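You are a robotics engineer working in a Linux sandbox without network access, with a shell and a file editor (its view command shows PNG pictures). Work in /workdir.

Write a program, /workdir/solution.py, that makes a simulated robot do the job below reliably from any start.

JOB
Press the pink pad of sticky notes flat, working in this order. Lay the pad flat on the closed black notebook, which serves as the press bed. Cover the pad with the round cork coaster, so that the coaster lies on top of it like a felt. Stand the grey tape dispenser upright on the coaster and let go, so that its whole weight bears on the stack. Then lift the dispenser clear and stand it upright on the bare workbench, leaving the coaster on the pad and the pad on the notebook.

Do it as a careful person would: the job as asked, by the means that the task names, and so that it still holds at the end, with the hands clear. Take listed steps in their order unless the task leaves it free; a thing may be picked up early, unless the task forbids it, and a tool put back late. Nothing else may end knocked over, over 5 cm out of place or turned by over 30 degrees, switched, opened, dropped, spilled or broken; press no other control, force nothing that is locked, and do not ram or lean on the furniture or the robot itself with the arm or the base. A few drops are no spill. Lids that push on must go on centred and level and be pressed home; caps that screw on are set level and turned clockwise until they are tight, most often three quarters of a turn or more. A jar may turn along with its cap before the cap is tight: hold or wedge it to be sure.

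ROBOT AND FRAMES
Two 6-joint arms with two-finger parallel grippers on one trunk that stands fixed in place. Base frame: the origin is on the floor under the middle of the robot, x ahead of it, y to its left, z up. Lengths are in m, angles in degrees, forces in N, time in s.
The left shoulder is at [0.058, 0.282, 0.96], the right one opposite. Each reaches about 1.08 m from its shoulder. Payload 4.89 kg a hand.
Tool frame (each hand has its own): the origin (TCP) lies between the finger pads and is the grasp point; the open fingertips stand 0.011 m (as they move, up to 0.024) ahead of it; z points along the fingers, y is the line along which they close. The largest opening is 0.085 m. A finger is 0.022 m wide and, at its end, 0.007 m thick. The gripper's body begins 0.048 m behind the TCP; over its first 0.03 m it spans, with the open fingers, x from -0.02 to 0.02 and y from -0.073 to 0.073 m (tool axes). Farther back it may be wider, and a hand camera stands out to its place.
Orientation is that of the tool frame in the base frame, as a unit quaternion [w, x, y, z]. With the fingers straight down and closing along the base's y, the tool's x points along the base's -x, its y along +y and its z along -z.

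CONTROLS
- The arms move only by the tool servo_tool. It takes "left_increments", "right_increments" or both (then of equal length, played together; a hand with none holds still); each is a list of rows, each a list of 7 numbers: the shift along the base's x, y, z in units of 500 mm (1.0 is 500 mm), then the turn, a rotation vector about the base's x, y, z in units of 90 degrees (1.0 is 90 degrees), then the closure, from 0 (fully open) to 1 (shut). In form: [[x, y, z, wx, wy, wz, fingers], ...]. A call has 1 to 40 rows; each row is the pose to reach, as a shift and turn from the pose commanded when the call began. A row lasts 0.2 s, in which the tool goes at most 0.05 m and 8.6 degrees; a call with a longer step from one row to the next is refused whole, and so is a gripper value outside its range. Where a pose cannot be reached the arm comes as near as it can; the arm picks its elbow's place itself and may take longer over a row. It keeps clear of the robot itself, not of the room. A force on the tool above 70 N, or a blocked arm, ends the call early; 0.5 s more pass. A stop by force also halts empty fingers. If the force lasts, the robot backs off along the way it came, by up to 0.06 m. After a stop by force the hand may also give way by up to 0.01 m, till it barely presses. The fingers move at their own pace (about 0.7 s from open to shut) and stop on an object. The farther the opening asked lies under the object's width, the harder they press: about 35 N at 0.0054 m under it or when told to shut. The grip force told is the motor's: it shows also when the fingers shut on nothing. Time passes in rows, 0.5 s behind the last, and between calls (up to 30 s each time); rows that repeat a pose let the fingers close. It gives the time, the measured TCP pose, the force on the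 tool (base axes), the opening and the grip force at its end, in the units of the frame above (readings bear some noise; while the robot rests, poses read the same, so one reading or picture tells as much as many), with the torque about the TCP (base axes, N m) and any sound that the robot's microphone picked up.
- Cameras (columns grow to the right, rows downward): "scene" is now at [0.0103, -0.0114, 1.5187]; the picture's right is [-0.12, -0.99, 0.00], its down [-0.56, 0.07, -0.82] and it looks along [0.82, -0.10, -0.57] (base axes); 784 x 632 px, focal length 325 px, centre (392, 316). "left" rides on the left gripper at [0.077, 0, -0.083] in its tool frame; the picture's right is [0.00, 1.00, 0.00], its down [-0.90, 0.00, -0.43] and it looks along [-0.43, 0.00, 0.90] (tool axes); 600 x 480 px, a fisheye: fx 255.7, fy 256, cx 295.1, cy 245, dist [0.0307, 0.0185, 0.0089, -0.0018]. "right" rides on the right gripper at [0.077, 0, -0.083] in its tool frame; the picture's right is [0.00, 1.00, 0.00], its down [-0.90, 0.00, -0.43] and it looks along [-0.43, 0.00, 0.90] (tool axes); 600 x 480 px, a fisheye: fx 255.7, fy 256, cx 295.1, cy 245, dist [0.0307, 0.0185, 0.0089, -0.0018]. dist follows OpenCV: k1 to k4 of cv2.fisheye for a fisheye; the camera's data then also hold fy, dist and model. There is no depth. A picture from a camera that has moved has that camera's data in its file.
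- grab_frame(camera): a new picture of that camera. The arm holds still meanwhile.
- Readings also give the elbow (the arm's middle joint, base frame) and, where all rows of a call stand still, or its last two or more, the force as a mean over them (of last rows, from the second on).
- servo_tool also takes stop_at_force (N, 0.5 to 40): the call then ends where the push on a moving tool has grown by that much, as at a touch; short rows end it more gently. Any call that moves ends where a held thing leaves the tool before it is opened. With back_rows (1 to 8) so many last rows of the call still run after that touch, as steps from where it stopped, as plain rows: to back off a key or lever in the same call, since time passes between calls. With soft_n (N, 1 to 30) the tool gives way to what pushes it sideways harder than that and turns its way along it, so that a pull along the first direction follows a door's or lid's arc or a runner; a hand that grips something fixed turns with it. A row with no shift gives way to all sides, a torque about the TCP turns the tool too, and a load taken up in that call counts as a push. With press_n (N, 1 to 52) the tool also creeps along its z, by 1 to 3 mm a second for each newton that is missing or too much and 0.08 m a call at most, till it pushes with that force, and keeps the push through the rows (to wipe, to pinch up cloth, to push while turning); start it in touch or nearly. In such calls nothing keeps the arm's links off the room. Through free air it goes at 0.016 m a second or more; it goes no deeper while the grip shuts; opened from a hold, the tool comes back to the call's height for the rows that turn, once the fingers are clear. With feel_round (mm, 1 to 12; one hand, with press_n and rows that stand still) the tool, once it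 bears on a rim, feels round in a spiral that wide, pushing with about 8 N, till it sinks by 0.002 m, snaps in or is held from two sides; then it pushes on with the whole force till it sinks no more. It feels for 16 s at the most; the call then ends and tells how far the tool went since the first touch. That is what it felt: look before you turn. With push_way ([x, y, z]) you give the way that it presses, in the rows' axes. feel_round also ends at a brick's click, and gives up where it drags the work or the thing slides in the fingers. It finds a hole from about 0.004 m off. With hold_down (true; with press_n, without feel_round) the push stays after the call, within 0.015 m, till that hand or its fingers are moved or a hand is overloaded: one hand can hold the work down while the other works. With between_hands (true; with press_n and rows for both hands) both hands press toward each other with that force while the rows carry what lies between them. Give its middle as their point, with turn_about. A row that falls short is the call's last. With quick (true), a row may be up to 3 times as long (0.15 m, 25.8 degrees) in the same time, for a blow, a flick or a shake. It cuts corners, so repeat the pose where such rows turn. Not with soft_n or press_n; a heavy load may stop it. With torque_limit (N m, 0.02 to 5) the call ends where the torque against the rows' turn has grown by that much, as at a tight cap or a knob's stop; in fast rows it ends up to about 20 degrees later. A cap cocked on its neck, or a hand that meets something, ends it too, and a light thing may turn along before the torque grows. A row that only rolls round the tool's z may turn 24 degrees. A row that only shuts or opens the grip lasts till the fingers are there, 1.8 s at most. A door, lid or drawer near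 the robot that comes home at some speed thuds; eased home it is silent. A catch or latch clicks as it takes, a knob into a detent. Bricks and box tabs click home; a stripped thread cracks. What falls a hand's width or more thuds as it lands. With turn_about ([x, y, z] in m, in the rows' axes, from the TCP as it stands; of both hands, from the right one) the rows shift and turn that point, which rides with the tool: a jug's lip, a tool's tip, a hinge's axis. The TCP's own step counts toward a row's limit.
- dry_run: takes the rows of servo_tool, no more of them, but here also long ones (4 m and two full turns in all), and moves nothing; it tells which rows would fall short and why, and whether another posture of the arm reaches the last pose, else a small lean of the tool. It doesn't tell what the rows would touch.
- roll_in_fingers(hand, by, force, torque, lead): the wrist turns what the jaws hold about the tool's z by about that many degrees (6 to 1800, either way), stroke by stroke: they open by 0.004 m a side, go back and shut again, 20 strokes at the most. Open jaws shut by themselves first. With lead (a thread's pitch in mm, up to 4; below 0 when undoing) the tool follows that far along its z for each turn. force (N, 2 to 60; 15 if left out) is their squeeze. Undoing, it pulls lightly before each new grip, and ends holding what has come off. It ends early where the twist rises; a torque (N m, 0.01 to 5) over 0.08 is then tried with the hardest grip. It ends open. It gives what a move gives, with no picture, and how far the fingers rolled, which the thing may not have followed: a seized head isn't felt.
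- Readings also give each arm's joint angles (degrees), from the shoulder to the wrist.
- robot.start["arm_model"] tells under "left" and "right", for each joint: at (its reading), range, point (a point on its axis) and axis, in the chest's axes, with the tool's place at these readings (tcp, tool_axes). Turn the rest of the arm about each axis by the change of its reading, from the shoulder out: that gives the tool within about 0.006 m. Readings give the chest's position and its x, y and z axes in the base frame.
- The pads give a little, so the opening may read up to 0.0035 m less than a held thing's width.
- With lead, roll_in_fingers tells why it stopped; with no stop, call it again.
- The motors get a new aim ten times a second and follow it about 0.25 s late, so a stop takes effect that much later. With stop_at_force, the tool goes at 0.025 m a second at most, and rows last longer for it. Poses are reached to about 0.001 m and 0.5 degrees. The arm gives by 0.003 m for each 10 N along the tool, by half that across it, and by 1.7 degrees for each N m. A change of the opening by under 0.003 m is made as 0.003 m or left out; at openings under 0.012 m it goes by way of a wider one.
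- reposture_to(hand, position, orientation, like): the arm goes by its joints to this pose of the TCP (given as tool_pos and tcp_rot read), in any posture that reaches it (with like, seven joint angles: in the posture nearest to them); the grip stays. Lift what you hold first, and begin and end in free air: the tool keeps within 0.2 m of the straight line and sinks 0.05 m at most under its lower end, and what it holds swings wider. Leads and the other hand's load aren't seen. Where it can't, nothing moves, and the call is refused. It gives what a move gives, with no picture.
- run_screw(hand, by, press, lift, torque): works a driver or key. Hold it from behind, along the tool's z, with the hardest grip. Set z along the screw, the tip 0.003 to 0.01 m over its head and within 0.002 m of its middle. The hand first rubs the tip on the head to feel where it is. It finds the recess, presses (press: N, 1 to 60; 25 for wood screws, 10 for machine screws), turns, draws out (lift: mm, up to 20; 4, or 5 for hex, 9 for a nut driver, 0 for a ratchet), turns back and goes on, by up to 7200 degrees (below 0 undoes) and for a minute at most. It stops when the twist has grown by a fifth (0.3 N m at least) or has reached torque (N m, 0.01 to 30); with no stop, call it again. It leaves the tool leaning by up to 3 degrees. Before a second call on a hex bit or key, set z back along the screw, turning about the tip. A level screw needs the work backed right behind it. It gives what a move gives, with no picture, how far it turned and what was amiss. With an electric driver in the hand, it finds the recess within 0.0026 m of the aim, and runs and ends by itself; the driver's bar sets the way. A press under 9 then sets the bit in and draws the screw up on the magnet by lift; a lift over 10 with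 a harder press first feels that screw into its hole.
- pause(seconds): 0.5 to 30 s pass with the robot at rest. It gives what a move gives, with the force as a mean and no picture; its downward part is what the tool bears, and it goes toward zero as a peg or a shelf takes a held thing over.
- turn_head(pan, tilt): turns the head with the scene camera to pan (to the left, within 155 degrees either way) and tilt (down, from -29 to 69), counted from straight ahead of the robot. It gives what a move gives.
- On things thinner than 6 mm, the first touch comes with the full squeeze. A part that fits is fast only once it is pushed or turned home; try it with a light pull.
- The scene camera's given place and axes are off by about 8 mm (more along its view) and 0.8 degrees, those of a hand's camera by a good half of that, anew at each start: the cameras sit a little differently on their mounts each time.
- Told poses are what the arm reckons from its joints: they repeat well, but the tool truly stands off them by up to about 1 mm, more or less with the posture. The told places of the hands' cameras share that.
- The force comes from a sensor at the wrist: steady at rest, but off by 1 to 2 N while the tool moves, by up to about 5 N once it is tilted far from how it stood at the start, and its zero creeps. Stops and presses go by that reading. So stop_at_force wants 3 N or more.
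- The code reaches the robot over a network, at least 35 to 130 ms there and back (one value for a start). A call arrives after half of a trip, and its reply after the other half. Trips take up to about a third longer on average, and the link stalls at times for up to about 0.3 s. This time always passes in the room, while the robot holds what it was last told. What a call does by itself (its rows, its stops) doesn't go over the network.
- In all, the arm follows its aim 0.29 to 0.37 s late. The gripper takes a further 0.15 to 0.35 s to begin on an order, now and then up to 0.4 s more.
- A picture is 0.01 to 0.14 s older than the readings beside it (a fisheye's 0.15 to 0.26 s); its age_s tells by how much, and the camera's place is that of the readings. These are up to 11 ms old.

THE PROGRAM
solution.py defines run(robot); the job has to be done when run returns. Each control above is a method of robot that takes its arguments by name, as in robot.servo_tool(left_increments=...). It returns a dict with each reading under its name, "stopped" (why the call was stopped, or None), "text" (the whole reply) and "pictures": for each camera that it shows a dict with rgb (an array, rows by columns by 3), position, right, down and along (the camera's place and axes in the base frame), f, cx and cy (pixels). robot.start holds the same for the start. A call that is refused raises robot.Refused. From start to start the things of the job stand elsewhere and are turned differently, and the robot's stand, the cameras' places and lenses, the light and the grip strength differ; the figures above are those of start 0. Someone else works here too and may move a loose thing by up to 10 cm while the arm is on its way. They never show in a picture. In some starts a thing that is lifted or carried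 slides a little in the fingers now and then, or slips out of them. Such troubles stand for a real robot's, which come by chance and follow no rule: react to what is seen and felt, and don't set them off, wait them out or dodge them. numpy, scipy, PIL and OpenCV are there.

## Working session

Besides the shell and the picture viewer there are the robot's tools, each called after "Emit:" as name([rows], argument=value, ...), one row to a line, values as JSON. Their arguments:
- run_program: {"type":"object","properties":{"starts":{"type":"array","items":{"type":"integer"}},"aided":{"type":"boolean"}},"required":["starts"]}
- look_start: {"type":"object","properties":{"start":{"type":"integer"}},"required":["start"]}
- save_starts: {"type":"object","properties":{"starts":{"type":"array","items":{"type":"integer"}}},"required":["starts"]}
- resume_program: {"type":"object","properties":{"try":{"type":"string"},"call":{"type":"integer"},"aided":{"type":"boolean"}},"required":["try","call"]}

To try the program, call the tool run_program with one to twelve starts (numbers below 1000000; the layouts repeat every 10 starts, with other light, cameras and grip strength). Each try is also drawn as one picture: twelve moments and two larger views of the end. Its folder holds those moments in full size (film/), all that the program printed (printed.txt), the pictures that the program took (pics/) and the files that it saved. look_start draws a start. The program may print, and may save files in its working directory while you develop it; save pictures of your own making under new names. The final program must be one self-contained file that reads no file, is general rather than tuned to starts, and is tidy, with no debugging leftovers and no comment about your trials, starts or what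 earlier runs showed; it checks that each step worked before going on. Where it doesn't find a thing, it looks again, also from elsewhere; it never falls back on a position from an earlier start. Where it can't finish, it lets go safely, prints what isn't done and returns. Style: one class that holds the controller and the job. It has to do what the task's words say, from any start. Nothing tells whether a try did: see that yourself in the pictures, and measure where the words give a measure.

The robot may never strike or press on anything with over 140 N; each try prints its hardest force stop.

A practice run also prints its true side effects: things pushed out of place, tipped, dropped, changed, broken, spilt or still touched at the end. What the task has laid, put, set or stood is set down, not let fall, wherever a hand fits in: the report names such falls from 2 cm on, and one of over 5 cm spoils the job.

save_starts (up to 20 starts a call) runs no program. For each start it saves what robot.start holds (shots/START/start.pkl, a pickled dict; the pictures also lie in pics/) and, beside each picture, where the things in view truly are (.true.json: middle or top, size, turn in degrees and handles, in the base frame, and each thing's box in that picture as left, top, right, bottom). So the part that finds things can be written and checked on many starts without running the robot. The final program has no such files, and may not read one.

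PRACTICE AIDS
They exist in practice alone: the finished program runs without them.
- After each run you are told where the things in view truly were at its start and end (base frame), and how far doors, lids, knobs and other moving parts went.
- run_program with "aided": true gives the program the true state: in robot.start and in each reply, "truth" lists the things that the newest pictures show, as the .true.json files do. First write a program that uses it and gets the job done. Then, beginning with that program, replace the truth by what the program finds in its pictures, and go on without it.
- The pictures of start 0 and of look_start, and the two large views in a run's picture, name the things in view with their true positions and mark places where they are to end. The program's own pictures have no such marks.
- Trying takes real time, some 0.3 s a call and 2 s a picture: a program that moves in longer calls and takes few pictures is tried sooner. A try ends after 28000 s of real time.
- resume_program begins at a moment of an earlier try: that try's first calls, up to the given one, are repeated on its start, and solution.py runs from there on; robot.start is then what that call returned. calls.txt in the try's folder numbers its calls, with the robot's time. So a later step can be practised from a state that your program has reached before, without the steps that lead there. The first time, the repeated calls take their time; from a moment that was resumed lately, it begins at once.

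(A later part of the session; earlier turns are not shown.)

Emit:
run_program(starts=[10,11,12,13,14,15,16,17,18,19,7,9], aided=true)

```text
start 10: the program ran to its end; ended at 44 s after 30 calls; force stops 0; side effects: none; picture: runs/008_start10/film.png
truly, at the start (base frame, m): sticky notes middle [0.831, -0.413, 0.765], turned 109.0 degrees; notebook middle [0.727, -0.048, 0.766], turned 11.0 degrees; coaster middle [0.679, 0.202, 0.763], turned 73.0 degrees; tape dispenser middle [0.8, 0.433, 0.796], turned -67.0 degrees; plywood workbench top [0.97, -0.1, 0.76], turned 180.0 degrees; light strip remote middle [0.94, -0.155, 0.765], turned 180.0 degrees; teal memory stick middle [0.914, -0.06, 0.764], turned -108.0 degrees; rechargeable battery middle [0.956, -0.251, 0.771], turned -176.0 degrees; orange memory stick middle [0.922, -0.023, 0.764], turned -76.0 degrees; rechargeable battery middle [0.963, -0.268, 0.771], turned -177.0 degrees; rechargeable battery middle [0.957, -0.297, 0.771], turned -12.0 degrees; battery tray middle [0.96, -0.29, 0.767], turned 180.0 degrees
truly, at the end (base frame, m): sticky notes middle [0.831, -0.413, 0.765], turned 109.0 degrees; notebook middle [0.727, -0.048, 0.766], turned 11.0 degrees; coaster middle [0.679, 0.202, 0.763], turned 73.0 degrees; tape dispenser middle [0.8, 0.433, 0.796], turned -67.0 degrees; plywood workbench top [0.97, -0.1, 0.76], turned 180.0 degrees; microfibre cloth middle [1.043, 0.395, 0.763], its own corners [[1.149, 0.53, 0.763], [0.911, 0.501, 0.763], [0.936, 0.26, 0.764], [1.179, 0.288, 0.764]], 100% lying open; mobile phone middle [0.965, 0.087, 0.764], turned -156.0 degrees; spare drive middle [0.959, -0.443, 0.763], turned 22.0 degrees; games drive middle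 [0.949, -0.558, 0.763], turned 4.0 degrees; rechargeable battery middle [0.964, -0.326, 0.771], turned -167.0 degrees; rechargeable battery middle [0.957, -0.297, 0.771], turned -12.0 degrees; battery tray middle [0.96, -0.29, 0.767], turned 180.0 degrees; mug middle [1.14, 0.18, 0.807], turned 160.0 degrees; rechargeable battery middle [0.963, -0.268, 0.771], turned -177.0 degrees; rechargeable battery middle [0.956, -0.251, 0.771], turned -176.0 degrees
truly, parts that move: copier power key slides from 0 (shut) to 2 (open) mm: -0 at the start, -0 to -0 on the way, -0 at the end; remote dim key slides from 0 (shut) to 2 (open) mm: -0 at the start, -0 to -0 on the way, -0 at the end; remote colour key slides from 0 (shut) to 2 (open) mm: -0 at the start, -0 to -0 on the way, -0 at the end; remote power key slides from 0 (shut) to 2 (open) mm: -0 at the start, -0 to -0 on the way, -0 at the end; copier copy key slides from 0 (shut) to 2 (open) mm: -0 at the start, -0 to -0 on the way, -0 at the end
2.7 left aim [0.8  0.38 0.98] at [0.8001, 0.3805, 0.9798] F [-0.3, -0.2, -0.4] T [0.04, -0.03, 0.01] w 0.0853 g 0.0 
2.7 right aim [ 0.8  -0.4   0.98] at [0.7998, -0.4, 0.9802] F [-0.4, 0.2, -0.1] T [-0.03, -0.08, 0.0] w 0.0853 g 0.1 
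5.7 left aim [0.8  0.1  0.98] at [0.8, 0.0999, 0.9798] F [0.1, -0.1, -0.3] T [-0.01, 0.03, -0.02] w 0.0853 g 0.1 
9.1 left aim [0.6  0.45 0.98] at [0.5999, 0.4498, 0.9797] F [-0.2, 0.0, 0.0] T [0.0, 0.0, -0.02] w 0.0853 g 0.0 
9.1 right aim [ 0.8  -0.12  0.98] at [0.8001, -0.1195, 0.98] F [-0.1, -0.5, -0.1] T [0.07, -0.02, 0.0] w 0.0853 g 0.1 
10.9 right aim [ 0.757 -0.048  0.9  ] at [0.7573, -0.0475, 0.9] F [0.0, -0.1, -0.3] T [0.01, -0.01, 0.01] w 0.0853 g 0.1 
14.2 right aim [ 0.831 -0.413  0.9  ] at [0.8305, -0.4133, 0.9002] F [0.0, 0.5, -0.4] T [-0.08, 0.0, 0.01] w 0.0853 g 0.2 
17.4 right aim [ 0.881 -0.413  0.93 ] at [0.8809, -0.4126, 0.93] F [-0.3, 0.6, -0.7] T [-0.09, -0.05, -0.01] w 0.0853 g 0.0 
20.6 right aim [ 0.8362 -0.3835  0.85  ] at [0.836, -0.383, 0.8503] F [0.6, 0.1, -0.4] T [-0.02, 0.08, -0.01] w 0.0853 g 0.2 
23.5 right aim [ 0.831 -0.413  0.8  ] at [0.8306, -0.4128, 0.8003] F [-0.7, 0.3, 0.5] T [-0.03, -0.08, 0.02] w 0.0853 g 0.0 
25.9 right aim [ 0.6  -0.45  0.95] at [0.5994, -0.4499, 0.95] F [-0.7, 0.9, 0.2] T [-0.14, -0.08, 0.0] w 0.0853 g 0.0 
29.0 left aim [0.679 0.202 0.9  ] at [0.6791, 0.2021, 0.9] F [-0.7, -0.2, -0.2] T [0.02, -0.08, 0.0] w 0.0853 g 0.1 
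32.2 left aim [0.729 0.202 0.93 ] at [0.7295, 0.2026, 0.9296] F [-0.8, -0.4, -0.4] T [0.03, -0.08, 0.0] w 0.0853 g 0.3 
35.5 left aim [0.6842 0.1725 0.87  ] at [0.6847, 0.1729, 0.8698] F [0.2, -0.2, 0.4] T [0.02, 0.04, 0.0] w 0.0853 g 0.0 
37.3 left aim [0.679 0.262 0.85 ] at [0.6785, 0.262, 0.8498] F [-0.3, -0.4, -0.5] T [0.04, -0.05, 0.01] w 0.0853 g 0.1 
41.0 left aim [0.85  0.433 0.93 ] at [0.8501, 0.4334, 0.9299] F [-0.6, -0.1, -0.5] T [-0.01, -0.09, -0.01] w 0.0853 g 0.0 
44.0 left aim [0.8   0.433 0.87 ] at [0.7999, 0.4333, 0.8697] F [0.0, -0.3, 0.0] T [0.04, 0.01, -0.01] w 0.0853 g 0.1

start 11: the program ran to its end; ended at 44 s after 30 calls; force stops 0; side effects: none; picture: runs/008_start11/film.png
truly, at the start (base frame, m): sticky notes middle [0.681, -0.277, 0.765], turned -175.0 degrees; notebook middle [0.743, 0.062, 0.766], turned -105.0 degrees; coaster middle [0.706, 0.255, 0.763], turned 88.0 degrees; tape dispenser middle [0.71, 0.463, 0.796], turned -39.0 degrees; plywood workbench top [0.97, -0.05, 0.76], turned 180.0 degrees; teal memory stick middle [0.914, -0.01, 0.764], turned -108.0 degrees
truly, at the end (base frame, m): sticky notes middle [0.681, -0.277, 0.765], turned -175.0 degrees; notebook middle [0.743, 0.062, 0.766], turned -105.0 degrees; coaster middle [0.706, 0.255, 0.763], turned 88.0 degrees; tape dispenser middle [0.71, 0.463, 0.796], turned -39.0 degrees; plywood workbench top [0.97, -0.05, 0.76], turned 180.0 degrees; microfibre cloth middle [1.043, 0.445, 0.763], its own corners [[1.149, 0.58, 0.763], [0.911, 0.551, 0.763], [0.936, 0.31, 0.764], [1.179, 0.338, 0.764]], 100% lying open; games drive middle [0.949, -0.508, 0.763], turned 4.0 degrees; spare drive middle [0.959, -0.393, 0.763], turned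 22.0 degrees; mobile phone middle [0.965, 0.137, 0.764], turned -156.0 degrees; rechargeable battery middle [0.964, -0.276, 0.771], turned -167.0 degrees; photos drive middle [0.959, -0.636, 0.763], turned -17.0 degrees; rechargeable battery middle [0.957, -0.247, 0.771], turned -12.0 degrees
truly, parts that move: copier power key slides from 0 (shut) to 2 (open) mm: -0 at the start, -0 to -0 on the way, -0 at the end; copier copy key slides from 0 (shut) to 2 (open) mm: -0 at the start, -0 to -0 on the way, -0 at the end; remote dim key slides from 0 (shut) to 2 (open) mm: -0 at the start, -0 to -0 on the way, -0 at the end; remote power key slides from 0 (shut) to 2 (open) mm: -0 at the start, -0 to -0 on the way, -0 at the end; remote colour key slides from 0 (shut) to 2 (open) mm: -0 at the start, -0 to -0 on the way, -0 at the end
3.1 left aim [0.8  0.38 0.98] at [0.7997, 0.3799, 0.98] F [0.2, 0.0, 0.5] T [0.01, 0.01, 0.02] w 0.0853 g 0.0 
3.1 right aim [ 0.8  -0.4   0.98] at [0.8003, -0.3997, 0.98] F [0.2, 0.0, -0.6] T [0.04, 0.03, 0.0] w 0.0853 g 0.1 
6.0 left aim [0.8  0.1  0.98] at [0.7997, 0.1003, 0.9797] F [0.0, 0.2, 0.2] T [-0.02, -0.01, 0.03] w 0.0853 g 0.1 
9.4 left aim [0.6  0.45 0.98] at [0.5997, 0.4502, 0.9795] F [0.3, -0.1, 0.0] T [0.02, 0.02, 0.02] w 0.0853 g 0.1 
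9.4 right aim [ 0.8  -0.12  0.98] at [0.8001, -0.1199, 0.9799] F [0.3, -0.5, 0.2] T [0.11, 0.05, 0.0] w 0.0853 g 0.1 
11.8 right aim [0.773 0.062 0.9  ] at [0.7731, 0.0623, 0.9] F [-0.7, -0.5, -0.4] T [0.11, -0.11, 0.0] w 0.0853 g 0.1 
15.0 right aim [ 0.681 -0.277  0.9  ] at [0.6805, -0.2769, 0.8999] F [0.5, -0.2, -0.2] T [0.05, 0.1, 0.0] w 0.0853 g 0.1 
18.3 right aim [ 0.731 -0.277  0.93 ] at [0.7307, -0.2768, 0.9298] F [0.9, 0.0, -0.2] T [0.01, 0.12, 0.01] w 0.0853 g 0.0 
21.5 right aim [ 0.6862 -0.2475  0.85  ] at [0.6863, -0.2474, 0.8499] F [0.3, -0.4, -0.3] T [0.09, 0.03, 0.02] w 0.0853 g 0.0 
24.7 right aim [ 0.681 -0.277  0.8  ] at [0.6808, -0.277, 0.8002] F [0.9, -0.9, 0.1] T [0.15, 0.14, 0.0] w 0.0853 g 0.0 
27.2 right aim [ 0.6  -0.45  0.95] at [0.6001, -0.4501, 0.9501] F [0.2, -0.4, -0.3] T [0.09, 0.04, 0.02] w 0.0853 g 0.0 
30.3 left aim [0.706 0.255 0.9  ] at [0.7055, 0.2551, 0.9002] F [0.2, 0.3, 0.1] T [-0.05, 0.03, 0.02] w 0.0853 g 0.0 
33.5 left aim [0.756 0.255 0.93 ] at [0.7554, 0.2556, 0.9299] F [-0.3, -0.1, 0.0] T [0.03, -0.05, 0.0] w 0.0853 g 0.0 
36.7 left aim [0.7112 0.2255 0.87  ] at [0.7109, 0.2256, 0.8702] F [0.4, 0.4, 0.6] T [-0.05, 0.04, 0.02] w 0.0853 g 0.0 
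38.5 left aim [0.706 0.315 0.85 ] at [0.7055, 0.3157, 0.8499] F [0.0, -0.5, 0.4] T [0.09, -0.01, 0.01] w 0.0853 g 0.0 
42.1 left aim [0.76  0.463 0.93 ] at [0.7596, 0.4638, 0.93] F [0.2, 0.0, -0.2] T [0.01, 0.02, 0.01] w 0.0853 g 0.1 
44.4 left aim [0.71  0.463 0.87 ] at [0.7099, 0.4627, 0.8701] F [0.5, 0.1, 0.4] T [0.0, 0.07, 0.01] w 0.0853 g 0.0

start 12: the program ran to its end; ended at 46 s after 30 calls; force stops 0; side effects: none; picture: runs/008_start12/film.png
truly, at the start (base frame, m): sticky notes middle [0.713, -0.42, 0.765], turned -108.0 degrees; notebook middle [0.739, -0.108, 0.766], turned 95.0 degrees; coaster middle [0.747, 0.094, 0.763], turned -57.0 degrees; tape dispenser middle [0.748, 0.329, 0.796], turned -87.0 degrees; plywood workbench top [0.97, -0.15, 0.76], turned 180.0 degrees
truly, at the end (base frame, m): sticky notes middle [0.713, -0.42, 0.765], turned -108.0 degrees; notebook middle [0.739, -0.108, 0.766], turned 95.0 degrees; coaster middle [0.747, 0.094, 0.763], turned -57.0 degrees; tape dispenser middle [0.748, 0.329, 0.796], turned -87.0 degrees; plywood workbench top [0.97, -0.15, 0.76], turned 180.0 degrees; microfibre cloth middle [1.043, 0.345, 0.763], its own corners [[1.149, 0.48, 0.763], [0.911, 0.451, 0.763], [0.936, 0.21, 0.764], [1.179, 0.238, 0.764]], 100% lying open; mobile phone middle [0.965, 0.037, 0.764], turned -156.0 degrees; spare drive middle [0.959, -0.493, 0.763], turned 22.0 degrees; rechargeable battery middle [0.964, -0.376, 0.771], turned -167.0 degrees; rechargeable battery middle [0.957, -0.347, 0.771], turned -12.0 degrees; battery tray middle [0.96, -0.34, 0.767], turned 180.0 degrees; rechargeable battery middle [0.956, -0.301, 0.771], turned -176.0 degrees; rechargeable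 battery middle [0.963, -0.318, 0.771], turned -177.0 degrees; games drive middle [0.949, -0.608, 0.763], turned 4.0 degrees; remote dim key middle [0.932, -0.238, 0.771], slid to -0.0 (shut 0.0, open 0.002)
truly, parts that move: copier power key slides from 0 (shut) to 2 (open) mm: -0 at the start, -0 to -0 on the way, -0 at the end; remote dim key slides from 0 (shut) to 2 (open) mm: -0 at the start, -0 to -0 on the way, -0 at the end; remote colour key slides from 0 (shut) to 2 (open) mm: -0 at the start, -0 to -0 on the way, -0 at the end; remote power key slides from 0 (shut) to 2 (open) mm: -0 at the start, -0 to -0 on the way, -0 at the end
2.9 left aim [0.8  0.38 0.98] at [0.7998, 0.3803, 0.9796] F [-0.2, 0.5, -0.9] T [-0.06, -0.04, -0.01] w 0.0852 g 0.1 
2.9 right aim [ 0.8  -0.4   0.98] at [0.8002, -0.3999, 0.9797] F [-0.1, 0.3, 1.1] T [-0.05, 0.0, 0.01] w 0.0852 g 0.1 
6.0 left aim [0.8  0.1  0.98] at [0.7991, 0.1, 0.9803] F [-0.2, 0.3, -0.1] T [-0.06, -0.03, -0.01] w 0.0852 g 0.1 
9.4 left aim [0.6  0.45 0.98] at [0.5999, 0.45, 0.98] F [0.3, 0.5, -0.1] T [-0.07, 0.03, -0.01] w 0.0852 g 0.1 
9.4 right aim [ 0.8  -0.12  0.98] at [0.7996, -0.1193, 0.9799] F [-0.6, 0.0, 0.1] T [-0.01, -0.1, 0.02] w 0.0852 g 0.0 
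11.3 right aim [ 0.769 -0.108  0.9  ] at [0.7688, -0.1074, 0.9004] F [-0.3, 0.0, 0.6] T [-0.01, -0.03, 0.01] w 0.0852 g 0.1 
14.6 right aim [ 0.713 -0.42   0.9  ] at [0.7128, -0.4199, 0.9] F [-0.4, 0.4, 0.3] T [-0.05, -0.02, 0.02] w 0.0852 g 0.0 
17.9 right aim [ 0.763 -0.42   0.93 ] at [0.7628, -0.4195, 0.9299] F [-1.0, 0.2, 0.3] T [-0.04, -0.12, 0.01] w 0.0852 g 0.0 
21.2 right aim [ 0.7182 -0.3905  0.85  ] at [0.7184, -0.39, 0.8501] F [-0.5, -0.3, 0.5] T [0.05, -0.08, 0.02] w 0.0852 g 0.0 
25.1 right aim [ 0.713 -0.42   0.8  ] at [0.7133, -0.4198, 0.8002] F [-0.4, 0.7, 1.2] T [-0.1, -0.05, 0.03] w 0.0852 g 0.1 
27.1 right aim [ 0.6  -0.45  0.95] at [0.5997, -0.4497, 0.9501] F [0.1, 0.6, 0.1] T [-0.09, 0.03, 0.0] w 0.0852 g 0.0 
30.3 left aim [0.747 0.094 0.9  ] at [0.7467, 0.0939, 0.9004] F [-0.4, 0.8, -0.1] T [-0.13, -0.06, -0.01] w 0.0852 g 0.1 
33.5 left aim [0.797 0.094 0.93 ] at [0.7973, 0.0948, 0.9294] F [-0.6, 0.2, -0.4] T [-0.04, -0.08, -0.02] w 0.0852 g 0.0 
36.8 left aim [0.7522 0.0645 0.87  ] at [0.752, 0.0653, 0.87] F [0.1, 0.4, -0.1] T [-0.06, 0.01, 0.0] w 0.0852 g 0.0 
38.7 left aim [0.747 0.154 0.85 ] at [0.7465, 0.1538, 0.8503] F [-0.2, 0.0, -0.7] T [-0.01, -0.04, 0.0] w 0.0852 g 0.1 
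42.4 left aim [0.798 0.329 0.93 ] at [0.7979, 0.3296, 0.9307] F [-0.4, 0.0, -0.3] T [-0.02, -0.07, 0.0] w 0.0852 g 0.2 
46.0 left aim [0.748 0.329 0.87 ] at [0.7483, 0.3291, 0.8701] F [0.4, 0.5, -0.1] T [-0.07, 0.06, 0.0] w 0.0852 g 0.0

start 13: the program ran to its end; ended at 42 s after 30 calls; force stops 0; side effects: none; picture: runs/008_start13/film.png
truly, at the start (base frame, m): sticky notes middle [0.753, -0.415, 0.765], turned 21.0 degrees; notebook middle [0.735, -0.201, 0.766], turned -108.0 degrees; coaster middle [0.801, 0.299, 0.763], turned -36.0 degrees; tape dispenser middle [0.66, 0.327, 0.796], turned -70.0 degrees; plywood workbench top [0.97, -0.1, 0.76], turned 180.0 degrees; rechargeable battery middle [0.957, -0.297, 0.771], turned -12.0 degrees; rechargeable battery middle [0.956, -0.251, 0.771], turned -176.0 degrees; remote dim key middle [0.932, -0.188, 0.771], slid to -0.0 (shut 0.0, open 0.002); rechargeable battery middle [0.964, -0.326, 0.771], turned -167.0 degrees; rechargeable battery middle [0.963, -0.268, 0.771], turned -177.0 degrees; battery tray middle [0.96, -0.29, 0.767], turned 180.0 degrees; remote colour key middle [0.945, -0.157, 0.771], slid to -0.0 (shut 0.0, open 0.002); light strip remote middle [0.94, -0.155, 0.765], turned 180.0 degrees; spare drive middle [0.959, -0.443, 0.763], turned 22.0 degrees; remote power key middle [0.957, -0.127, 0.771], slid to -0.0 (shut 0.0, open 0.002); teal memory stick middle [0.914, -0.06, 0.764], turned -108.0 degrees
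truly, at the end (base frame, m): sticky notes middle [0.753, -0.415, 0.765], turned 21.0 degrees; notebook middle [0.735, -0.201, 0.766], turned -108.0 degrees; coaster middle [0.801, 0.299, 0.763], turned -36.0 degrees; tape dispenser middle [0.66, 0.327, 0.796], turned -70.0 degrees; plywood workbench top [0.97, -0.1, 0.76], turned 180.0 degrees; mobile phone middle [0.965, 0.087, 0.764], turned -156.0 degrees; microfibre cloth middle [1.043, 0.395, 0.763], its own corners [[1.149, 0.53, 0.763], [0.911, 0.501, 0.763], [0.936, 0.26, 0.764], [1.179, 0.288, 0.764]], 100% lying open; spare drive middle [0.959, -0.443, 0.763], turned 22.0 degrees; games drive middle [0.949, -0.558, 0.763], turned 4.0 degrees; rechargeable battery middle [0.964, -0.326, 0.771], turned -167.0 degrees; rechargeable battery middle [0.957, -0.297, 0.771], turned -12.0 degrees; battery tray middle [0.96, -0.29, 0.767], turned 180.0 degrees; rechargeable battery middle [0.963, -0.268, 0.771], turned -177.0 degrees; rechargeable battery middle [0.956, -0.251, 0.771], turned -176.0 degrees
truly, parts that move: remote dim key slides from 0 (shut) to 2 (open) mm: -0 at the start, -0 to -0 on the way, -0 at the end; remote colour key slides from 0 (shut) to 2 (open) mm: -0 at the start, -0 to -0 on the way, -0 at the end; remote power key slides from 0 (shut) to 2 (open) mm: -0 at the start, -0 to -0 on the way, -0 at the end; copier power key slides from 0 (shut) to 2 (open) mm: -0 at the start, -0 to -0 on the way, -0 at the end
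1.9 left aim [0.8  0.38 0.98] at [0.7995, 0.3802, 0.9798] F [-0.4, -0.1, 0.0] T [0.02, -0.05, 0.0] w 0.0852 g 0.1 
1.9 right aim [ 0.8  -0.4   0.98] at [0.8, -0.3997, 0.9799] F [0.1, 0.2, 0.1] T [-0.05, 0.01, -0.01] w 0.0852 g 0.2 
4.7 left aim [0.8  0.1  0.98] at [0.7993, 0.1002, 0.98] F [0.1, -0.2, -0.2] T [0.01, 0.01, -0.03] w 0.0852 g 0.1 
8.1 left aim [0.6  0.45 0.98] at [0.5998, 0.4502, 0.9796] F [0.6, -0.5, -0.1] T [0.06, 0.1, -0.01] w 0.0852 g 0.1 
8.1 right aim [ 0.8  -0.12  0.98] at [0.7995, -0.1194, 0.9799] F [-0.2, -0.3, 0.4] T [0.02, -0.05, -0.01] w 0.0852 g 0.1 
9.8 right aim [ 0.765 -0.201  0.9  ] at [0.7655, -0.201, 0.9001] F [0.1, 0.2, 0.3] T [-0.05, 0.02, -0.01] w 0.0852 g 0.0 
13.0 right aim [ 0.753 -0.415  0.9  ] at [0.7528, -0.415, 0.9002] F [0.0, 0.5, 0.2] T [-0.11, -0.01, -0.01] w 0.0852 g 0.0 
16.1 right aim [ 0.803 -0.415  0.93 ] at [0.8034, -0.4148, 0.9296] F [-0.2, 0.4, 0.3] T [-0.09, -0.02, -0.01] w 0.0852 g 0.0 
19.3 right aim [ 0.7582 -0.3855  0.85  ] at [0.7578, -0.385, 0.8503] F [0.3, 0.3, 0.5] T [-0.05, 0.03, -0.01] w 0.0852 g 0.1 
22.1 right aim [ 0.753 -0.415  0.8  ] at [0.7532, -0.4147, 0.7999] F [-0.3, 0.4, 0.6] T [-0.06, -0.05, 0.01] w 0.0852 g 0.1 
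24.0 right aim [ 0.6  -0.45  0.95] at [0.5997, -0.4492, 0.9503] F [-0.1, 0.2, 0.4] T [-0.04, 0.01, 0.0] w 0.0852 g 0.0 
27.1 left aim [0.801 0.299 0.9  ] at [0.8006, 0.2992, 0.8998] F [0.4, -1.0, 0.3] T [0.13, 0.08, -0.02] w 0.0852 g 0.1 
30.3 left aim [0.851 0.299 0.93 ] at [0.8507, 0.2993, 0.93] F [0.1, -0.3, -0.1] T [0.02, 0.05, -0.02] w 0.0852 g 0.1 
33.4 left aim [0.8062 0.2695 0.87  ] at [0.8058, 0.2698, 0.8697] F [0.1, -0.2, 0.4] T [0.04, 0.01, -0.01] w 0.0852 g 0.0 
35.2 left aim [0.801 0.359 0.85 ] at [0.8006, 0.3589, 0.8501] F [0.4, -1.1, 0.3] T [0.15, 0.06, 0.0] w 0.0852 g 0.0 
38.7 left aim [0.71  0.327 0.93 ] at [0.71, 0.3272, 0.9298] F [-0.3, -0.2, -0.5] T [0.02, -0.03, -0.02] w 0.0852 g 0.0 
41.7 left aim [0.66  0.327 0.87 ] at [0.6599, 0.3271, 0.87] F [0.1, -0.4, 0.5] T [0.05, 0.02, -0.02] w 0.0852 g 0.1

start 14: the program ran to its end; ended at 45 s after 30 calls; force stops 0; side effects: none; picture: runs/008_start14/film.png
truly, at the start (base frame, m): sticky notes middle [0.767, -0.213, 0.765], turned -76.0 degrees; notebook middle [0.758, -0.002, 0.766], turned 101.0 degrees; coaster middle [0.765, 0.216, 0.763], turned -80.0 degrees; tape dispenser middle [0.786, 0.467, 0.796], turned 78.0 degrees; plywood workbench top [1.02, -0.1, 0.76], turned 180.0 degrees
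truly, at the end (base frame, m): sticky notes middle [0.767, -0.213, 0.765], turned -76.0 degrees; notebook middle [0.758, -0.002, 0.766], turned 101.0 degrees; coaster middle [0.765, 0.216, 0.763], turned -80.0 degrees; tape dispenser middle [0.786, 0.467, 0.796], turned 78.0 degrees; plywood workbench top [1.02, -0.1, 0.76], turned 180.0 degrees; microfibre cloth middle [1.093, 0.395, 0.763], its own corners [[1.199, 0.53, 0.763], [0.961, 0.501, 0.763], [0.986, 0.26, 0.764], [1.229, 0.288, 0.764]], 100% lying open
truly, parts that move: copier power key slides from 0 (shut) to 2 (open) mm: -0 at the start, -0 to -0 on the way, -0 at the end; copier copy key slides from 0 (shut) to 2 (open) mm: -0 at the start, -0 to -0 on the way, -0 at the end; remote dim key slides from 0 (shut) to 2 (open) mm: -0 at the start, -0 to -0 on the way, -0 at the end; remote colour key slides from 0 (shut) to 2 (open) mm: -0 at the start, -0 to -0 on the way, -0 at the end; remote power key slides from 0 (shut) to 2 (open) mm: -0 at the start, -0 to -0 on the way, -0 at the end
2.5 left aim [0.8  0.38 0.98] at [0.7998, 0.3804, 0.9801] F [-1.0, 0.7, 0.1] T [-0.1, -0.14, 0.01] w 0.0853 g 0.1 
2.5 right aim [ 0.8  -0.4   0.98] at [0.8, -0.3997, 0.9798] F [0.3, 0.0, -0.3] T [0.01, 0.04, 0.01] w 0.0853 g 0.1 
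5.5 left aim [0.8  0.1  0.98] at [0.7998, 0.1001, 0.9799] F [-0.6, 0.4, 0.6] T [-0.07, -0.07, 0.02] w 0.0853 g 0.1 
9.0 left aim [0.6  0.45 0.98] at [0.5997, 0.4499, 0.9801] F [-1.0, 0.1, 0.6] T [0.0, -0.13, 0.0] w 0.0853 g 0.0 
9.0 right aim [ 0.8  -0.12  0.98] at [0.7997, -0.1195, 0.9799] F [0.5, 0.6, 0.0] T [-0.08, 0.06, 0.0] w 0.0853 g 0.0 
11.0 right aim [ 0.788 -0.002  0.9  ] at [0.788, -0.0018, 0.9001] F [-0.2, 0.2, -0.3] T [-0.03, -0.03, 0.01] w 0.0853 g 0.0 
14.3 right aim [ 0.767 -0.213  0.9  ] at [0.7666, -0.2134, 0.8999] F [-0.2, -1.0, 0.3] T [0.15, -0.02, 0.02] w 0.0853 g 0.1 
17.6 right aim [ 0.817 -0.213  0.93 ] at [0.8171, -0.2126, 0.9303] F [-0.6, -0.1, -0.6] T [0.02, -0.08, 0.01] w 0.0853 g 0.2 
20.8 right aim [ 0.7722 -0.1835  0.85  ] at [0.772, -0.1831, 0.8501] F [-0.4, 0.0, 0.2] T [0.02, -0.06, 0.01] w 0.0853 g 0.0 
23.9 right aim [ 0.767 -0.213  0.8  ] at [0.7671, -0.2129, 0.7996] F [-0.4, 0.5, -0.4] T [-0.06, -0.05, 0.03] w 0.0853 g 0.0 
26.6 right aim [ 0.6  -0.45  0.95] at [0.6001, -0.4495, 0.9499] F [-0.4, -0.2, -0.1] T [0.04, -0.05, 0.01] w 0.0853 g 0.0 
29.7 left aim [0.765 0.216 0.9  ] at [0.7654, 0.2156, 0.8995] F [-1.0, 0.2, 0.5] T [-0.04, -0.13, 0.02] w 0.0853 g 0.1 
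32.9 left aim [0.815 0.216 0.93 ] at [0.8146, 0.2164, 0.9301] F [-1.1, -0.1, 0.4] T [0.01, -0.15, 0.0] w 0.0853 g 0.1 
36.2 left aim [0.7702 0.1865 0.87  ] at [0.77, 0.1869, 0.8699] F [-0.5, 0.8, 0.5] T [-0.11, -0.06, 0.02] w 0.0853 g 0.0 
38.0 left aim [0.765 0.276 0.85 ] at [0.7652, 0.2764, 0.8506] F [-0.1, 0.4, 1.3] T [-0.04, -0.01, 0.01] w 0.0853 g 0.2 
41.7 left aim [0.836 0.467 0.93 ] at [0.8359, 0.4675, 0.9305] F [-0.4, -0.3, 0.9] T [0.04, -0.05, 0.0] w 0.0853 g 0.0 
45.0 left aim [0.786 0.467 0.87 ] at [0.7862, 0.4671, 0.8701] F [-0.1, 0.4, 0.2] T [-0.05, 0.0, 0.02] w 0.0853 g 0.0

start 15: the program ran to its end; ended at 44 s after 30 calls; force stops 0; side effects: none; picture: runs/008_start15/film.png
truly, at the start (base frame, m): sticky notes middle [0.803, -0.496, 0.765], turned -100.0 degrees; notebook middle [0.743, -0.146, 0.766], turned 50.0 degrees; coaster middle [0.81, 0.151, 0.763], turned -12.0 degrees; tape dispenser middle [0.704, 0.419, 0.796], turned -2.0 degrees; plywood workbench top [0.97, -0.15, 0.76], turned 180.0 degrees; remote dim key middle [0.932, -0.238, 0.771], slid to -0.0 (shut 0.0, open 0.002); light strip remote middle [0.94, -0.205, 0.765], turned 180.0 degrees; remote colour key middle [0.945, -0.207, 0.771], slid to -0.0 (shut 0.0, open 0.002); rechargeable battery middle [0.956, -0.301, 0.771], turned -176.0 degrees; teal memory stick middle [0.914, -0.11, 0.764], turned -108.0 degrees; mobile phone middle [0.965, 0.037, 0.764], turned -156.0 degrees; rechargeable battery middle [0.957, -0.347, 0.771], turned -12.0 degrees; rechargeable battery middle [0.963, -0.318, 0.771], turned -177.0 degrees; battery tray middle [0.96, -0.34, 0.767], turned 180.0 degrees
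truly, at the end (base frame, m): sticky notes middle [0.837, -0.577, 0.765], turned -99.0 degrees; notebook middle [0.743, -0.146, 0.766], turned 50.0 degrees; coaster middle [0.81, 0.151, 0.763], turned -12.0 degrees; tape dispenser middle [0.704, 0.419, 0.796], turned -2.0 degrees; plywood workbench top [0.97, -0.15, 0.76], turned 180.0 degrees; microfibre cloth middle [1.043, 0.345, 0.763], its own corners [[1.149, 0.48, 0.763], [0.911, 0.451, 0.763], [0.936, 0.21, 0.764], [1.179, 0.238, 0.764]], 100% lying open; spare drive middle [0.959, -0.493, 0.763], turned 22.0 degrees; rechargeable battery middle [0.964, -0.376, 0.771], turned -167.0 degrees; rechargeable battery middle [0.957, -0.347, 0.771], turned -12.0 degrees; battery tray middle [0.96, -0.34, 0.767], turned 180.0 degrees; rechargeable battery middle [0.956, -0.301, 0.771], turned -176.0 degrees; rechargeable battery middle [0.963, -0.318, 0.771], turned -177.0 degrees; games drive middle [0.949, -0.608, 0.763], turned 4.0 degrees; remote dim key middle [0.932, -0.238, 0.771], slid to -0.0 (shut 0.0, open 0.002)
truly, parts that move: remote dim key slides from 0 (shut) to 2 (open) mm: -0 at the start, -0 to -0 on the way, -0 at the end; remote colour key slides from 0 (shut) to 2 (open) mm: -0 at the start, -0 to -0 on the way, -0 at the end; remote power key slides from 0 (shut) to 2 (open) mm: -0 at the start, -0 to -0 on the way, -0 at the end; copier power key slides from 0 (shut) to 2 (open) mm: -0 at the start, -0 to -0 on the way, -0 at the end; copier copy key slides from 0 (shut) to 2 (open) mm: -0 at the start, -0 to -0 on the way, -0 at the end; copier erase key slides from 0 (shut) to 2 (open) mm: -0 at the start, -0 to -0 on the way, -0 at the end
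2.5 left aim [0.8  0.38 0.98] at [0.7997, 0.3801, 0.9795] F [-0.2, -0.2, -0.3] T [0.03, -0.03, 0.0] w 0.0851 g 0.0 
2.5 right aim [ 0.8  -0.4   0.98] at [0.7999, -0.4001, 0.98] F [-0.2, 0.0, -0.1] T [-0.01, -0.05, -0.01] w 0.0851 g 0.2 
5.6 left aim [0.8  0.1  0.98] at [0.7994, 0.0997, 0.9802] F [0.0, 0.5, -0.7] T [-0.07, 0.02, 0.0] w 0.0851 g 0.1 
9.1 left aim [0.6  0.45 0.98] at [0.5996, 0.4503, 0.9798] F [0.3, -0.1, 0.1] T [0.03, 0.04, 0.01] w 0.0851 g 0.1 
9.1 right aim [ 0.8  -0.12  0.98] at [0.8, -0.1195, 0.98] F [-0.1, -0.4, 0.1] T [0.06, -0.03, -0.02] w 0.0851 g 0.2 
11.0 right aim [ 0.773 -0.146  0.9  ] at [0.7731, -0.1461, 0.9002] F [-0.3, -0.6, 0.6] T [0.09, -0.04, 0.01] w 0.0851 g 0.0 
14.3 right aim [ 0.803 -0.496  0.9  ] at [0.8031, -0.4963, 0.8999] F [-0.4, 0.0, -0.1] T [0.0, -0.06, -0.01] w 0.0851 g 0.1 
17.6 right aim [ 0.853 -0.496  0.93 ] at [0.8526, -0.4956, 0.9299] F [-0.5, -0.3, -0.2] T [0.03, -0.07, 0.0] w 0.0851 g 0.1 
20.9 right aim [ 0.8082 -0.4665  0.85  ] at [0.8084, -0.4665, 0.8499] F [0.0, -0.4, 0.4] T [0.08, -0.01, 0.01] w 0.0851 g 0.0 
24.6 right aim [ 0.803 -0.496  0.8  ] at [0.8033, -0.496, 0.7997] F [-0.9, -0.4, 0.0] T [0.06, -0.13, 0.01] w 0.0851 g 0.0 
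27.0 right aim [ 0.6  -0.45  0.95] at [0.5997, -0.4496, 0.9499] F [0.0, -0.3, 0.3] T [0.06, -0.02, 0.01] w 0.0851 g 0.1 
30.2 left aim [0.81  0.151 0.9  ] at [0.8096, 0.1514, 0.8995] F [0.0, 0.3, 0.0] T [-0.05, 0.02, 0.02] w 0.0851 g 0.1 
33.5 left aim [0.86  0.151 0.93 ] at [0.8598, 0.1513, 0.9302] F [-0.2, 0.1, -0.3] T [-0.03, -0.02, 0.0] w 0.0851 g 0.1 
36.9 left aim [0.8152 0.1215 0.87  ] at [0.8151, 0.1214, 0.87] F [0.0, 0.1, 0.0] T [-0.02, 0.01, 0.01] w 0.0851 g 0.2 
38.8 left aim [0.81  0.211 0.85 ] at [0.8098, 0.2112, 0.85] F [0.0, -0.7, -0.1] T [0.1, 0.0, 0.02] w 0.0851 g 0.1 
42.5 left aim [0.754 0.419 0.93 ] at [0.7543, 0.4192, 0.9298] F [0.4, -0.3, -0.6] T [0.05, 0.05, 0.0] w 0.0851 g 0.1 
44.2 left aim [0.704 0.419 0.87 ] at [0.7035, 0.4187, 0.8695] F [0.2, 0.1, 0.0] T [0.01, 0.04, 0.0] w 0.0851 g 0.0

start 16: the program ran to its end; ended at 44 s after 30 calls; force stops 0; side effects: none; picture: runs/008_start16/film.png
truly, at the start (base frame, m): sticky notes middle [0.766, -0.462, 0.765], turned -121.0 degrees; notebook middle [0.743, 0.004, 0.766], turned 96.0 degrees; coaster middle [0.777, 0.157, 0.763], turned 88.0 degrees; tape dispenser middle [0.719, 0.332, 0.796], turned 99.0 degrees; plywood workbench top [1.02, -0.1, 0.76], turned 180.0 degrees; remote dim key middle [0.982, -0.188, 0.771], slid to -0.0 (shut 0.0, open 0.002); light strip remote middle [0.99, -0.155, 0.765], turned 180.0 degrees; remote colour key middle [0.995, -0.157, 0.771], slid to -0.0 (shut 0.0, open 0.002); rechargeable battery middle [1.006, -0.252, 0.771], turned -176.0 degrees; rechargeable battery middle [1.007, -0.297, 0.771], turned -12.0 degrees; rechargeable battery middle [1.013, -0.269, 0.771], turned -177.0 degrees; battery tray middle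 [1.01, -0.29, 0.767], turned 180.0 degrees; teal memory stick middle [0.964, -0.06, 0.764], turned -108.0 degrees; rechargeable battery middle [1.014, -0.326, 0.771], turned -167.0 degrees; orange memory stick middle [0.972, -0.023, 0.764], turned -76.0 degrees
truly, at the end (base frame, m): sticky notes middle [0.766, -0.462, 0.765], turned -121.0 degrees; notebook middle [0.743, 0.004, 0.766], turned 96.0 degrees; coaster middle [0.777, 0.157, 0.763], turned 88.0 degrees; tape dispenser middle [0.719, 0.332, 0.796], turned 99.0 degrees; plywood workbench top [1.02, -0.1, 0.76], turned 180.0 degrees; microfibre cloth middle [1.093, 0.395, 0.763], its own corners [[1.199, 0.53, 0.763], [0.961, 0.501, 0.763], [0.986, 0.26, 0.764], [1.229, 0.288, 0.764]], 100% lying open; mobile phone middle [1.015, 0.087, 0.764], turned -156.0 degrees; orange memory stick middle [0.972, -0.023, 0.764], turned -76.0 degrees
truly, parts that move: remote dim key slides from 0 (shut) to 2 (open) mm: -0 at the start, -0 to -0 on the way, -0 at the end; remote colour key slides from 0 (shut) to 2 (open) mm: -0 at the start, -0 to -0 on the way, -0 at the end; remote power key slides from 0 (shut) to 2 (open) mm: -0 at the start, -0 to -0 on the way, -0 at the end; copier power key slides from 0 (shut) to 2 (open) mm: -0 at the start, -0 to -0 on the way, -0 at the end; copier copy key slides from 0 (shut) to 2 (open) mm: -0 at the start, -0 to -0 on the way, -0 at the end
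2.5 left aim [0.8  0.38 0.98] at [0.7998, 0.3804, 0.9795] F [-0.3, 0.0, 0.0] T [-0.02, -0.04, -0.02] w 0.0851 g 0.1 
2.5 right aim [ 0.8  -0.4   0.98] at [0.8, -0.3996, 0.9802] F [0.1, 0.0, 0.1] T [0.0, 0.02, 0.01] w 0.0851 g 0.0 
5.3 left aim [0.8  0.1  0.98] at [0.7997, 0.1, 0.9799] F [0.3, 0.2, 0.5] T [-0.05, 0.05, 0.01] w 0.0851 g 0.1 
8.6 left aim [0.6  0.45 0.98] at [0.5996, 0.4501, 0.9803] F [0.0, -0.1, 0.4] T [0.02, -0.01, -0.01] w 0.0851 g 0.1 
8.6 right aim [ 0.8  -0.12  0.98] at [0.7996, -0.1192, 0.9804] F [0.5, -0.1, 0.5] T [0.02, 0.08, 0.0] w 0.0851 g 0.0 
10.6 right aim [0.773 0.004 0.9  ] at [0.7731, 0.0047, 0.8997] F [-0.5, 0.0, 0.8] T [0.01, -0.08, 0.0] w 0.0851 g 0.1 
14.2 right aim [ 0.766 -0.462  0.9  ] at [0.7662, -0.4614, 0.8999] F [0.1, -0.2, 0.0] T [0.03, 0.03, 0.01] w 0.0851 g 0.0 
17.3 right aim [ 0.816 -0.462  0.93 ] at [0.8162, -0.4616, 0.9303] F [-0.5, -0.3, 0.0] T [0.05, -0.08, -0.01] w 0.0851 g 0.2 
20.4 right aim [ 0.7712 -0.4325  0.85  ] at [0.7716, -0.4319, 0.8504] F [-0.4, 0.4, 0.4] T [-0.05, -0.06, 0.01] w 0.0851 g 0.1 
24.4 right aim [ 0.766 -0.462  0.8  ] at [0.7659, -0.4617, 0.8001] F [-0.1, 0.0, 0.7] T [0.01, 0.0, 0.0] w 0.0851 g 0.0 
26.4 right aim [ 0.6  -0.45  0.95] at [0.5998, -0.4495, 0.9502] F [-0.3, 0.4, 0.5] T [-0.05, -0.02, 0.02] w 0.0851 g 0.0 
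29.5 left aim [0.777 0.157 0.9  ] at [0.7765, 0.1564, 0.8998] F [0.5, 0.0, -0.2] T [-0.02, 0.08, 0.0] w 0.0851 g 0.1 
32.6 left aim [0.827 0.157 0.93 ] at [0.8269, 0.1568, 0.93] F [0.4, -0.1, -0.1] T [0.0, 0.05, -0.01] w 0.0851 g 0.0 
35.8 left aim [0.7822 0.1275 0.87  ] at [0.782, 0.1275, 0.8695] F [0.3, 0.5, -0.3] T [-0.07, 0.05, 0.01] w 0.0851 g 0.1 
37.5 left aim [0.777 0.217 0.85 ] at [0.7763, 0.2173, 0.8501] F [0.0, -0.3, 0.1] T [0.04, 0.0, -0.02] w 0.0851 g 0.0 
41.0 left aim [0.769 0.332 0.93 ] at [0.7687, 0.3321, 0.9301] F [0.2, 0.0, 0.0] T [0.0, 0.04, -0.01] w 0.0851 g 0.1 
44.4 left aim [0.719 0.332 0.87 ] at [0.7191, 0.3317, 0.8698] F [0.5, -0.4, 0.4] T [0.07, 0.07, 0.01] w 0.0851 g 0.1

start 17: the program ran to its end; ended at 43 s after 30 calls; force stops 0; side effects: none; picture: runs/008_start17/film.png
truly, at the start (base frame, m): sticky notes middle [0.677, -0.329, 0.765], turned -88.0 degrees; notebook middle [0.739, -0.073, 0.766], turned 82.0 degrees; coaster middle [0.698, 0.109, 0.763], turned -129.0 degrees; tape dispenser middle [0.827, 0.157, 0.796], turned 96.0 degrees; plywood workbench top [0.97, -0.1, 0.76], turned 180.0 degrees
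truly, at the end (base frame, m): sticky notes middle [0.677, -0.329, 0.765], turned -88.0 degrees; notebook middle [0.739, -0.073, 0.766], turned 82.0 degrees; coaster middle [0.698, 0.109, 0.763], turned -129.0 degrees; tape dispenser middle [0.827, 0.157, 0.796], turned 96.0 degrees; plywood workbench top [0.97, -0.1, 0.76], turned 180.0 degrees; mobile phone middle [0.965, 0.087, 0.764], turned -156.0 degrees; orange memory stick middle [0.922, -0.023, 0.764], turned -76.0 degrees; teal memory stick middle [0.914, -0.06, 0.764], turned -108.0 degrees; sponge middle [1.1, 0.055, 0.776]; remote power key middle [0.957, -0.127, 0.771], slid to -0.0 (shut 0.0, open 0.002); mug middle [1.14, 0.18, 0.807], turned 160.0 degrees; microfibre cloth middle [1.043, 0.395, 0.763], its own corners [[1.149, 0.53, 0.763], [0.911, 0.501, 0.763], [0.936, 0.26, 0.764], [1.179, 0.288, 0.764]], 100% lying open; light strip remote middle [0.94, -0.155, 0.765], turned 180.0 degrees; remote colour key middle [0.945, -0.157, 0.771], slid to -0.0 (shut 0.0, open 0.002); wireless charging pad middle [1.072, -0.1, 0.764], turned 180.0 degrees; spare drive middle [0.959, -0.443, 0.763], turned 22.0 degrees
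truly, parts that move: copier copy key slides from 0 (shut) to 2 (open) mm: -0 at the start, -0 to -0 on the way, -0 at the end; remote dim key slides from 0 (shut) to 2 (open) mm: -0 at the start, -0 to -0 on the way, -0 at the end; remote colour key slides from 0 (shut) to 2 (open) mm: -0 at the start, -0 to -0 on the way, -0 at the end; remote power key slides from 0 (shut) to 2 (open) mm: -0 at the start, -0 to -0 on the way, -0 at the end; spray bottle trigger turns from 0 (shut) to 20 (open) degrees: -0 at the start, -0 to -0 on the way, -0 at the end
2.9 left aim [0.8  0.38 0.98] at [0.8001, 0.3803, 0.9798] F [-0.8, -0.8, 0.2] T [0.1, -0.11, 0.0] w 0.0851 g 0.0 
2.9 right aim [ 0.8  -0.4   0.98] at [0.7999, -0.4, 0.9795] F [-0.2, -0.1, -0.4] T [0.0, -0.03, 0.0] w 0.0851 g 0.1 
5.7 left aim [0.8  0.1  0.98] at [0.7998, 0.1, 0.9804] F [-0.7, -0.3, 0.7] T [0.04, -0.08, -0.01] w 0.0851 g 0.0 
9.1 left aim [0.6  0.45 0.98] at [0.5997, 0.4502, 0.98] F [-0.4, -0.4, -0.1] T [0.05, -0.07, 0.0] w 0.0851 g 0.0 
9.1 right aim [ 0.8  -0.12  0.98] at [0.8001, -0.1195, 0.9799] F [0.0, -0.6, 0.0] T [0.06, -0.02, -0.01] w 0.0851 g 0.0 
10.8 right aim [ 0.769 -0.073  0.9  ] at [0.7691, -0.0728, 0.8999] F [-0.3, 0.0, 0.3] T [-0.03, -0.06, 0.01] w 0.0851 g 0.1 
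13.9 right aim [ 0.677 -0.329  0.9  ] at [0.677, -0.329, 0.9003] F [0.1, 0.1, -0.2] T [-0.02, 0.01, 0.0] w 0.0851 g 0.1 
17.1 right aim [ 0.727 -0.329  0.93 ] at [0.7268, -0.3288, 0.9296] F [0.3, -0.2, 0.0] T [0.01, 0.04, 0.0] w 0.0851 g 0.1 
20.2 right aim [ 0.6822 -0.2995  0.85  ] at [0.6822, -0.2995, 0.8499] F [0.1, -0.1, 0.3] T [0.0, -0.01, 0.01] w 0.0851 g 0.2 
23.4 right aim [ 0.677 -0.329  0.8  ] at [0.6774, -0.3284, 0.7997] F [0.1, 0.1, 0.9] T [-0.04, 0.03, 0.02] w 0.0851 g 0.0 
25.3 right aim [ 0.6  -0.45  0.95] at [0.5997, -0.4496, 0.95] F [-0.3, -0.1, -0.1] T [0.01, -0.04, 0.0] w 0.0851 g 0.0 
28.4 left aim [0.698 0.109 0.9  ] at [0.6982, 0.1088, 0.8999] F [-0.7, 0.7, -0.4] T [-0.11, -0.09, 0.0] w 0.0851 g 0.1 
31.6 left aim [0.748 0.109 0.93 ] at [0.7478, 0.1092, 0.9297] F [-1.7, 0.3, 0.0] T [-0.06, -0.23, -0.02] w 0.0851 g 0.1 
34.7 left aim [0.7032 0.0795 0.87  ] at [0.7029, 0.0795, 0.8697] F [-0.1, -1.0, 0.4] T [0.15, -0.01, 0.01] w 0.0851 g 0.0 
36.4 left aim [0.698 0.169 0.85 ] at [0.6983, 0.1691, 0.8503] F [-0.6, -0.3, -0.6] T [0.05, -0.1, 0.0] w 0.0851 g 0.0 
40.0 left aim [0.877 0.157 0.93 ] at [0.8767, 0.1573, 0.9307] F [-0.8, -0.2, -0.9] T [0.01, -0.1, -0.01] w 0.0851 g 0.1 
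43.3 left aim [0.827 0.157 0.87 ] at [0.8274, 0.1574, 0.8698] F [-0.3, -0.3, 0.4] T [0.04, -0.04, 0.0] w 0.0851 g 0.0

start 18: the program ran to its end; ended at 46 s after 30 calls; force stops 0; side effects: none; picture: runs/008_start18/film.png
truly, at the start (base frame, m): sticky notes middle [0.837, -0.193, 0.765], turned 61.0 degrees; notebook middle [0.758, 0.034, 0.766], turned -84.0 degrees; coaster middle [0.753, 0.209, 0.763], turned 157.0 degrees; tape dispenser middle [0.731, 0.458, 0.796], turned 61.0 degrees; plywood workbench top [0.97, -0.05, 0.76], turned 180.0 degrees
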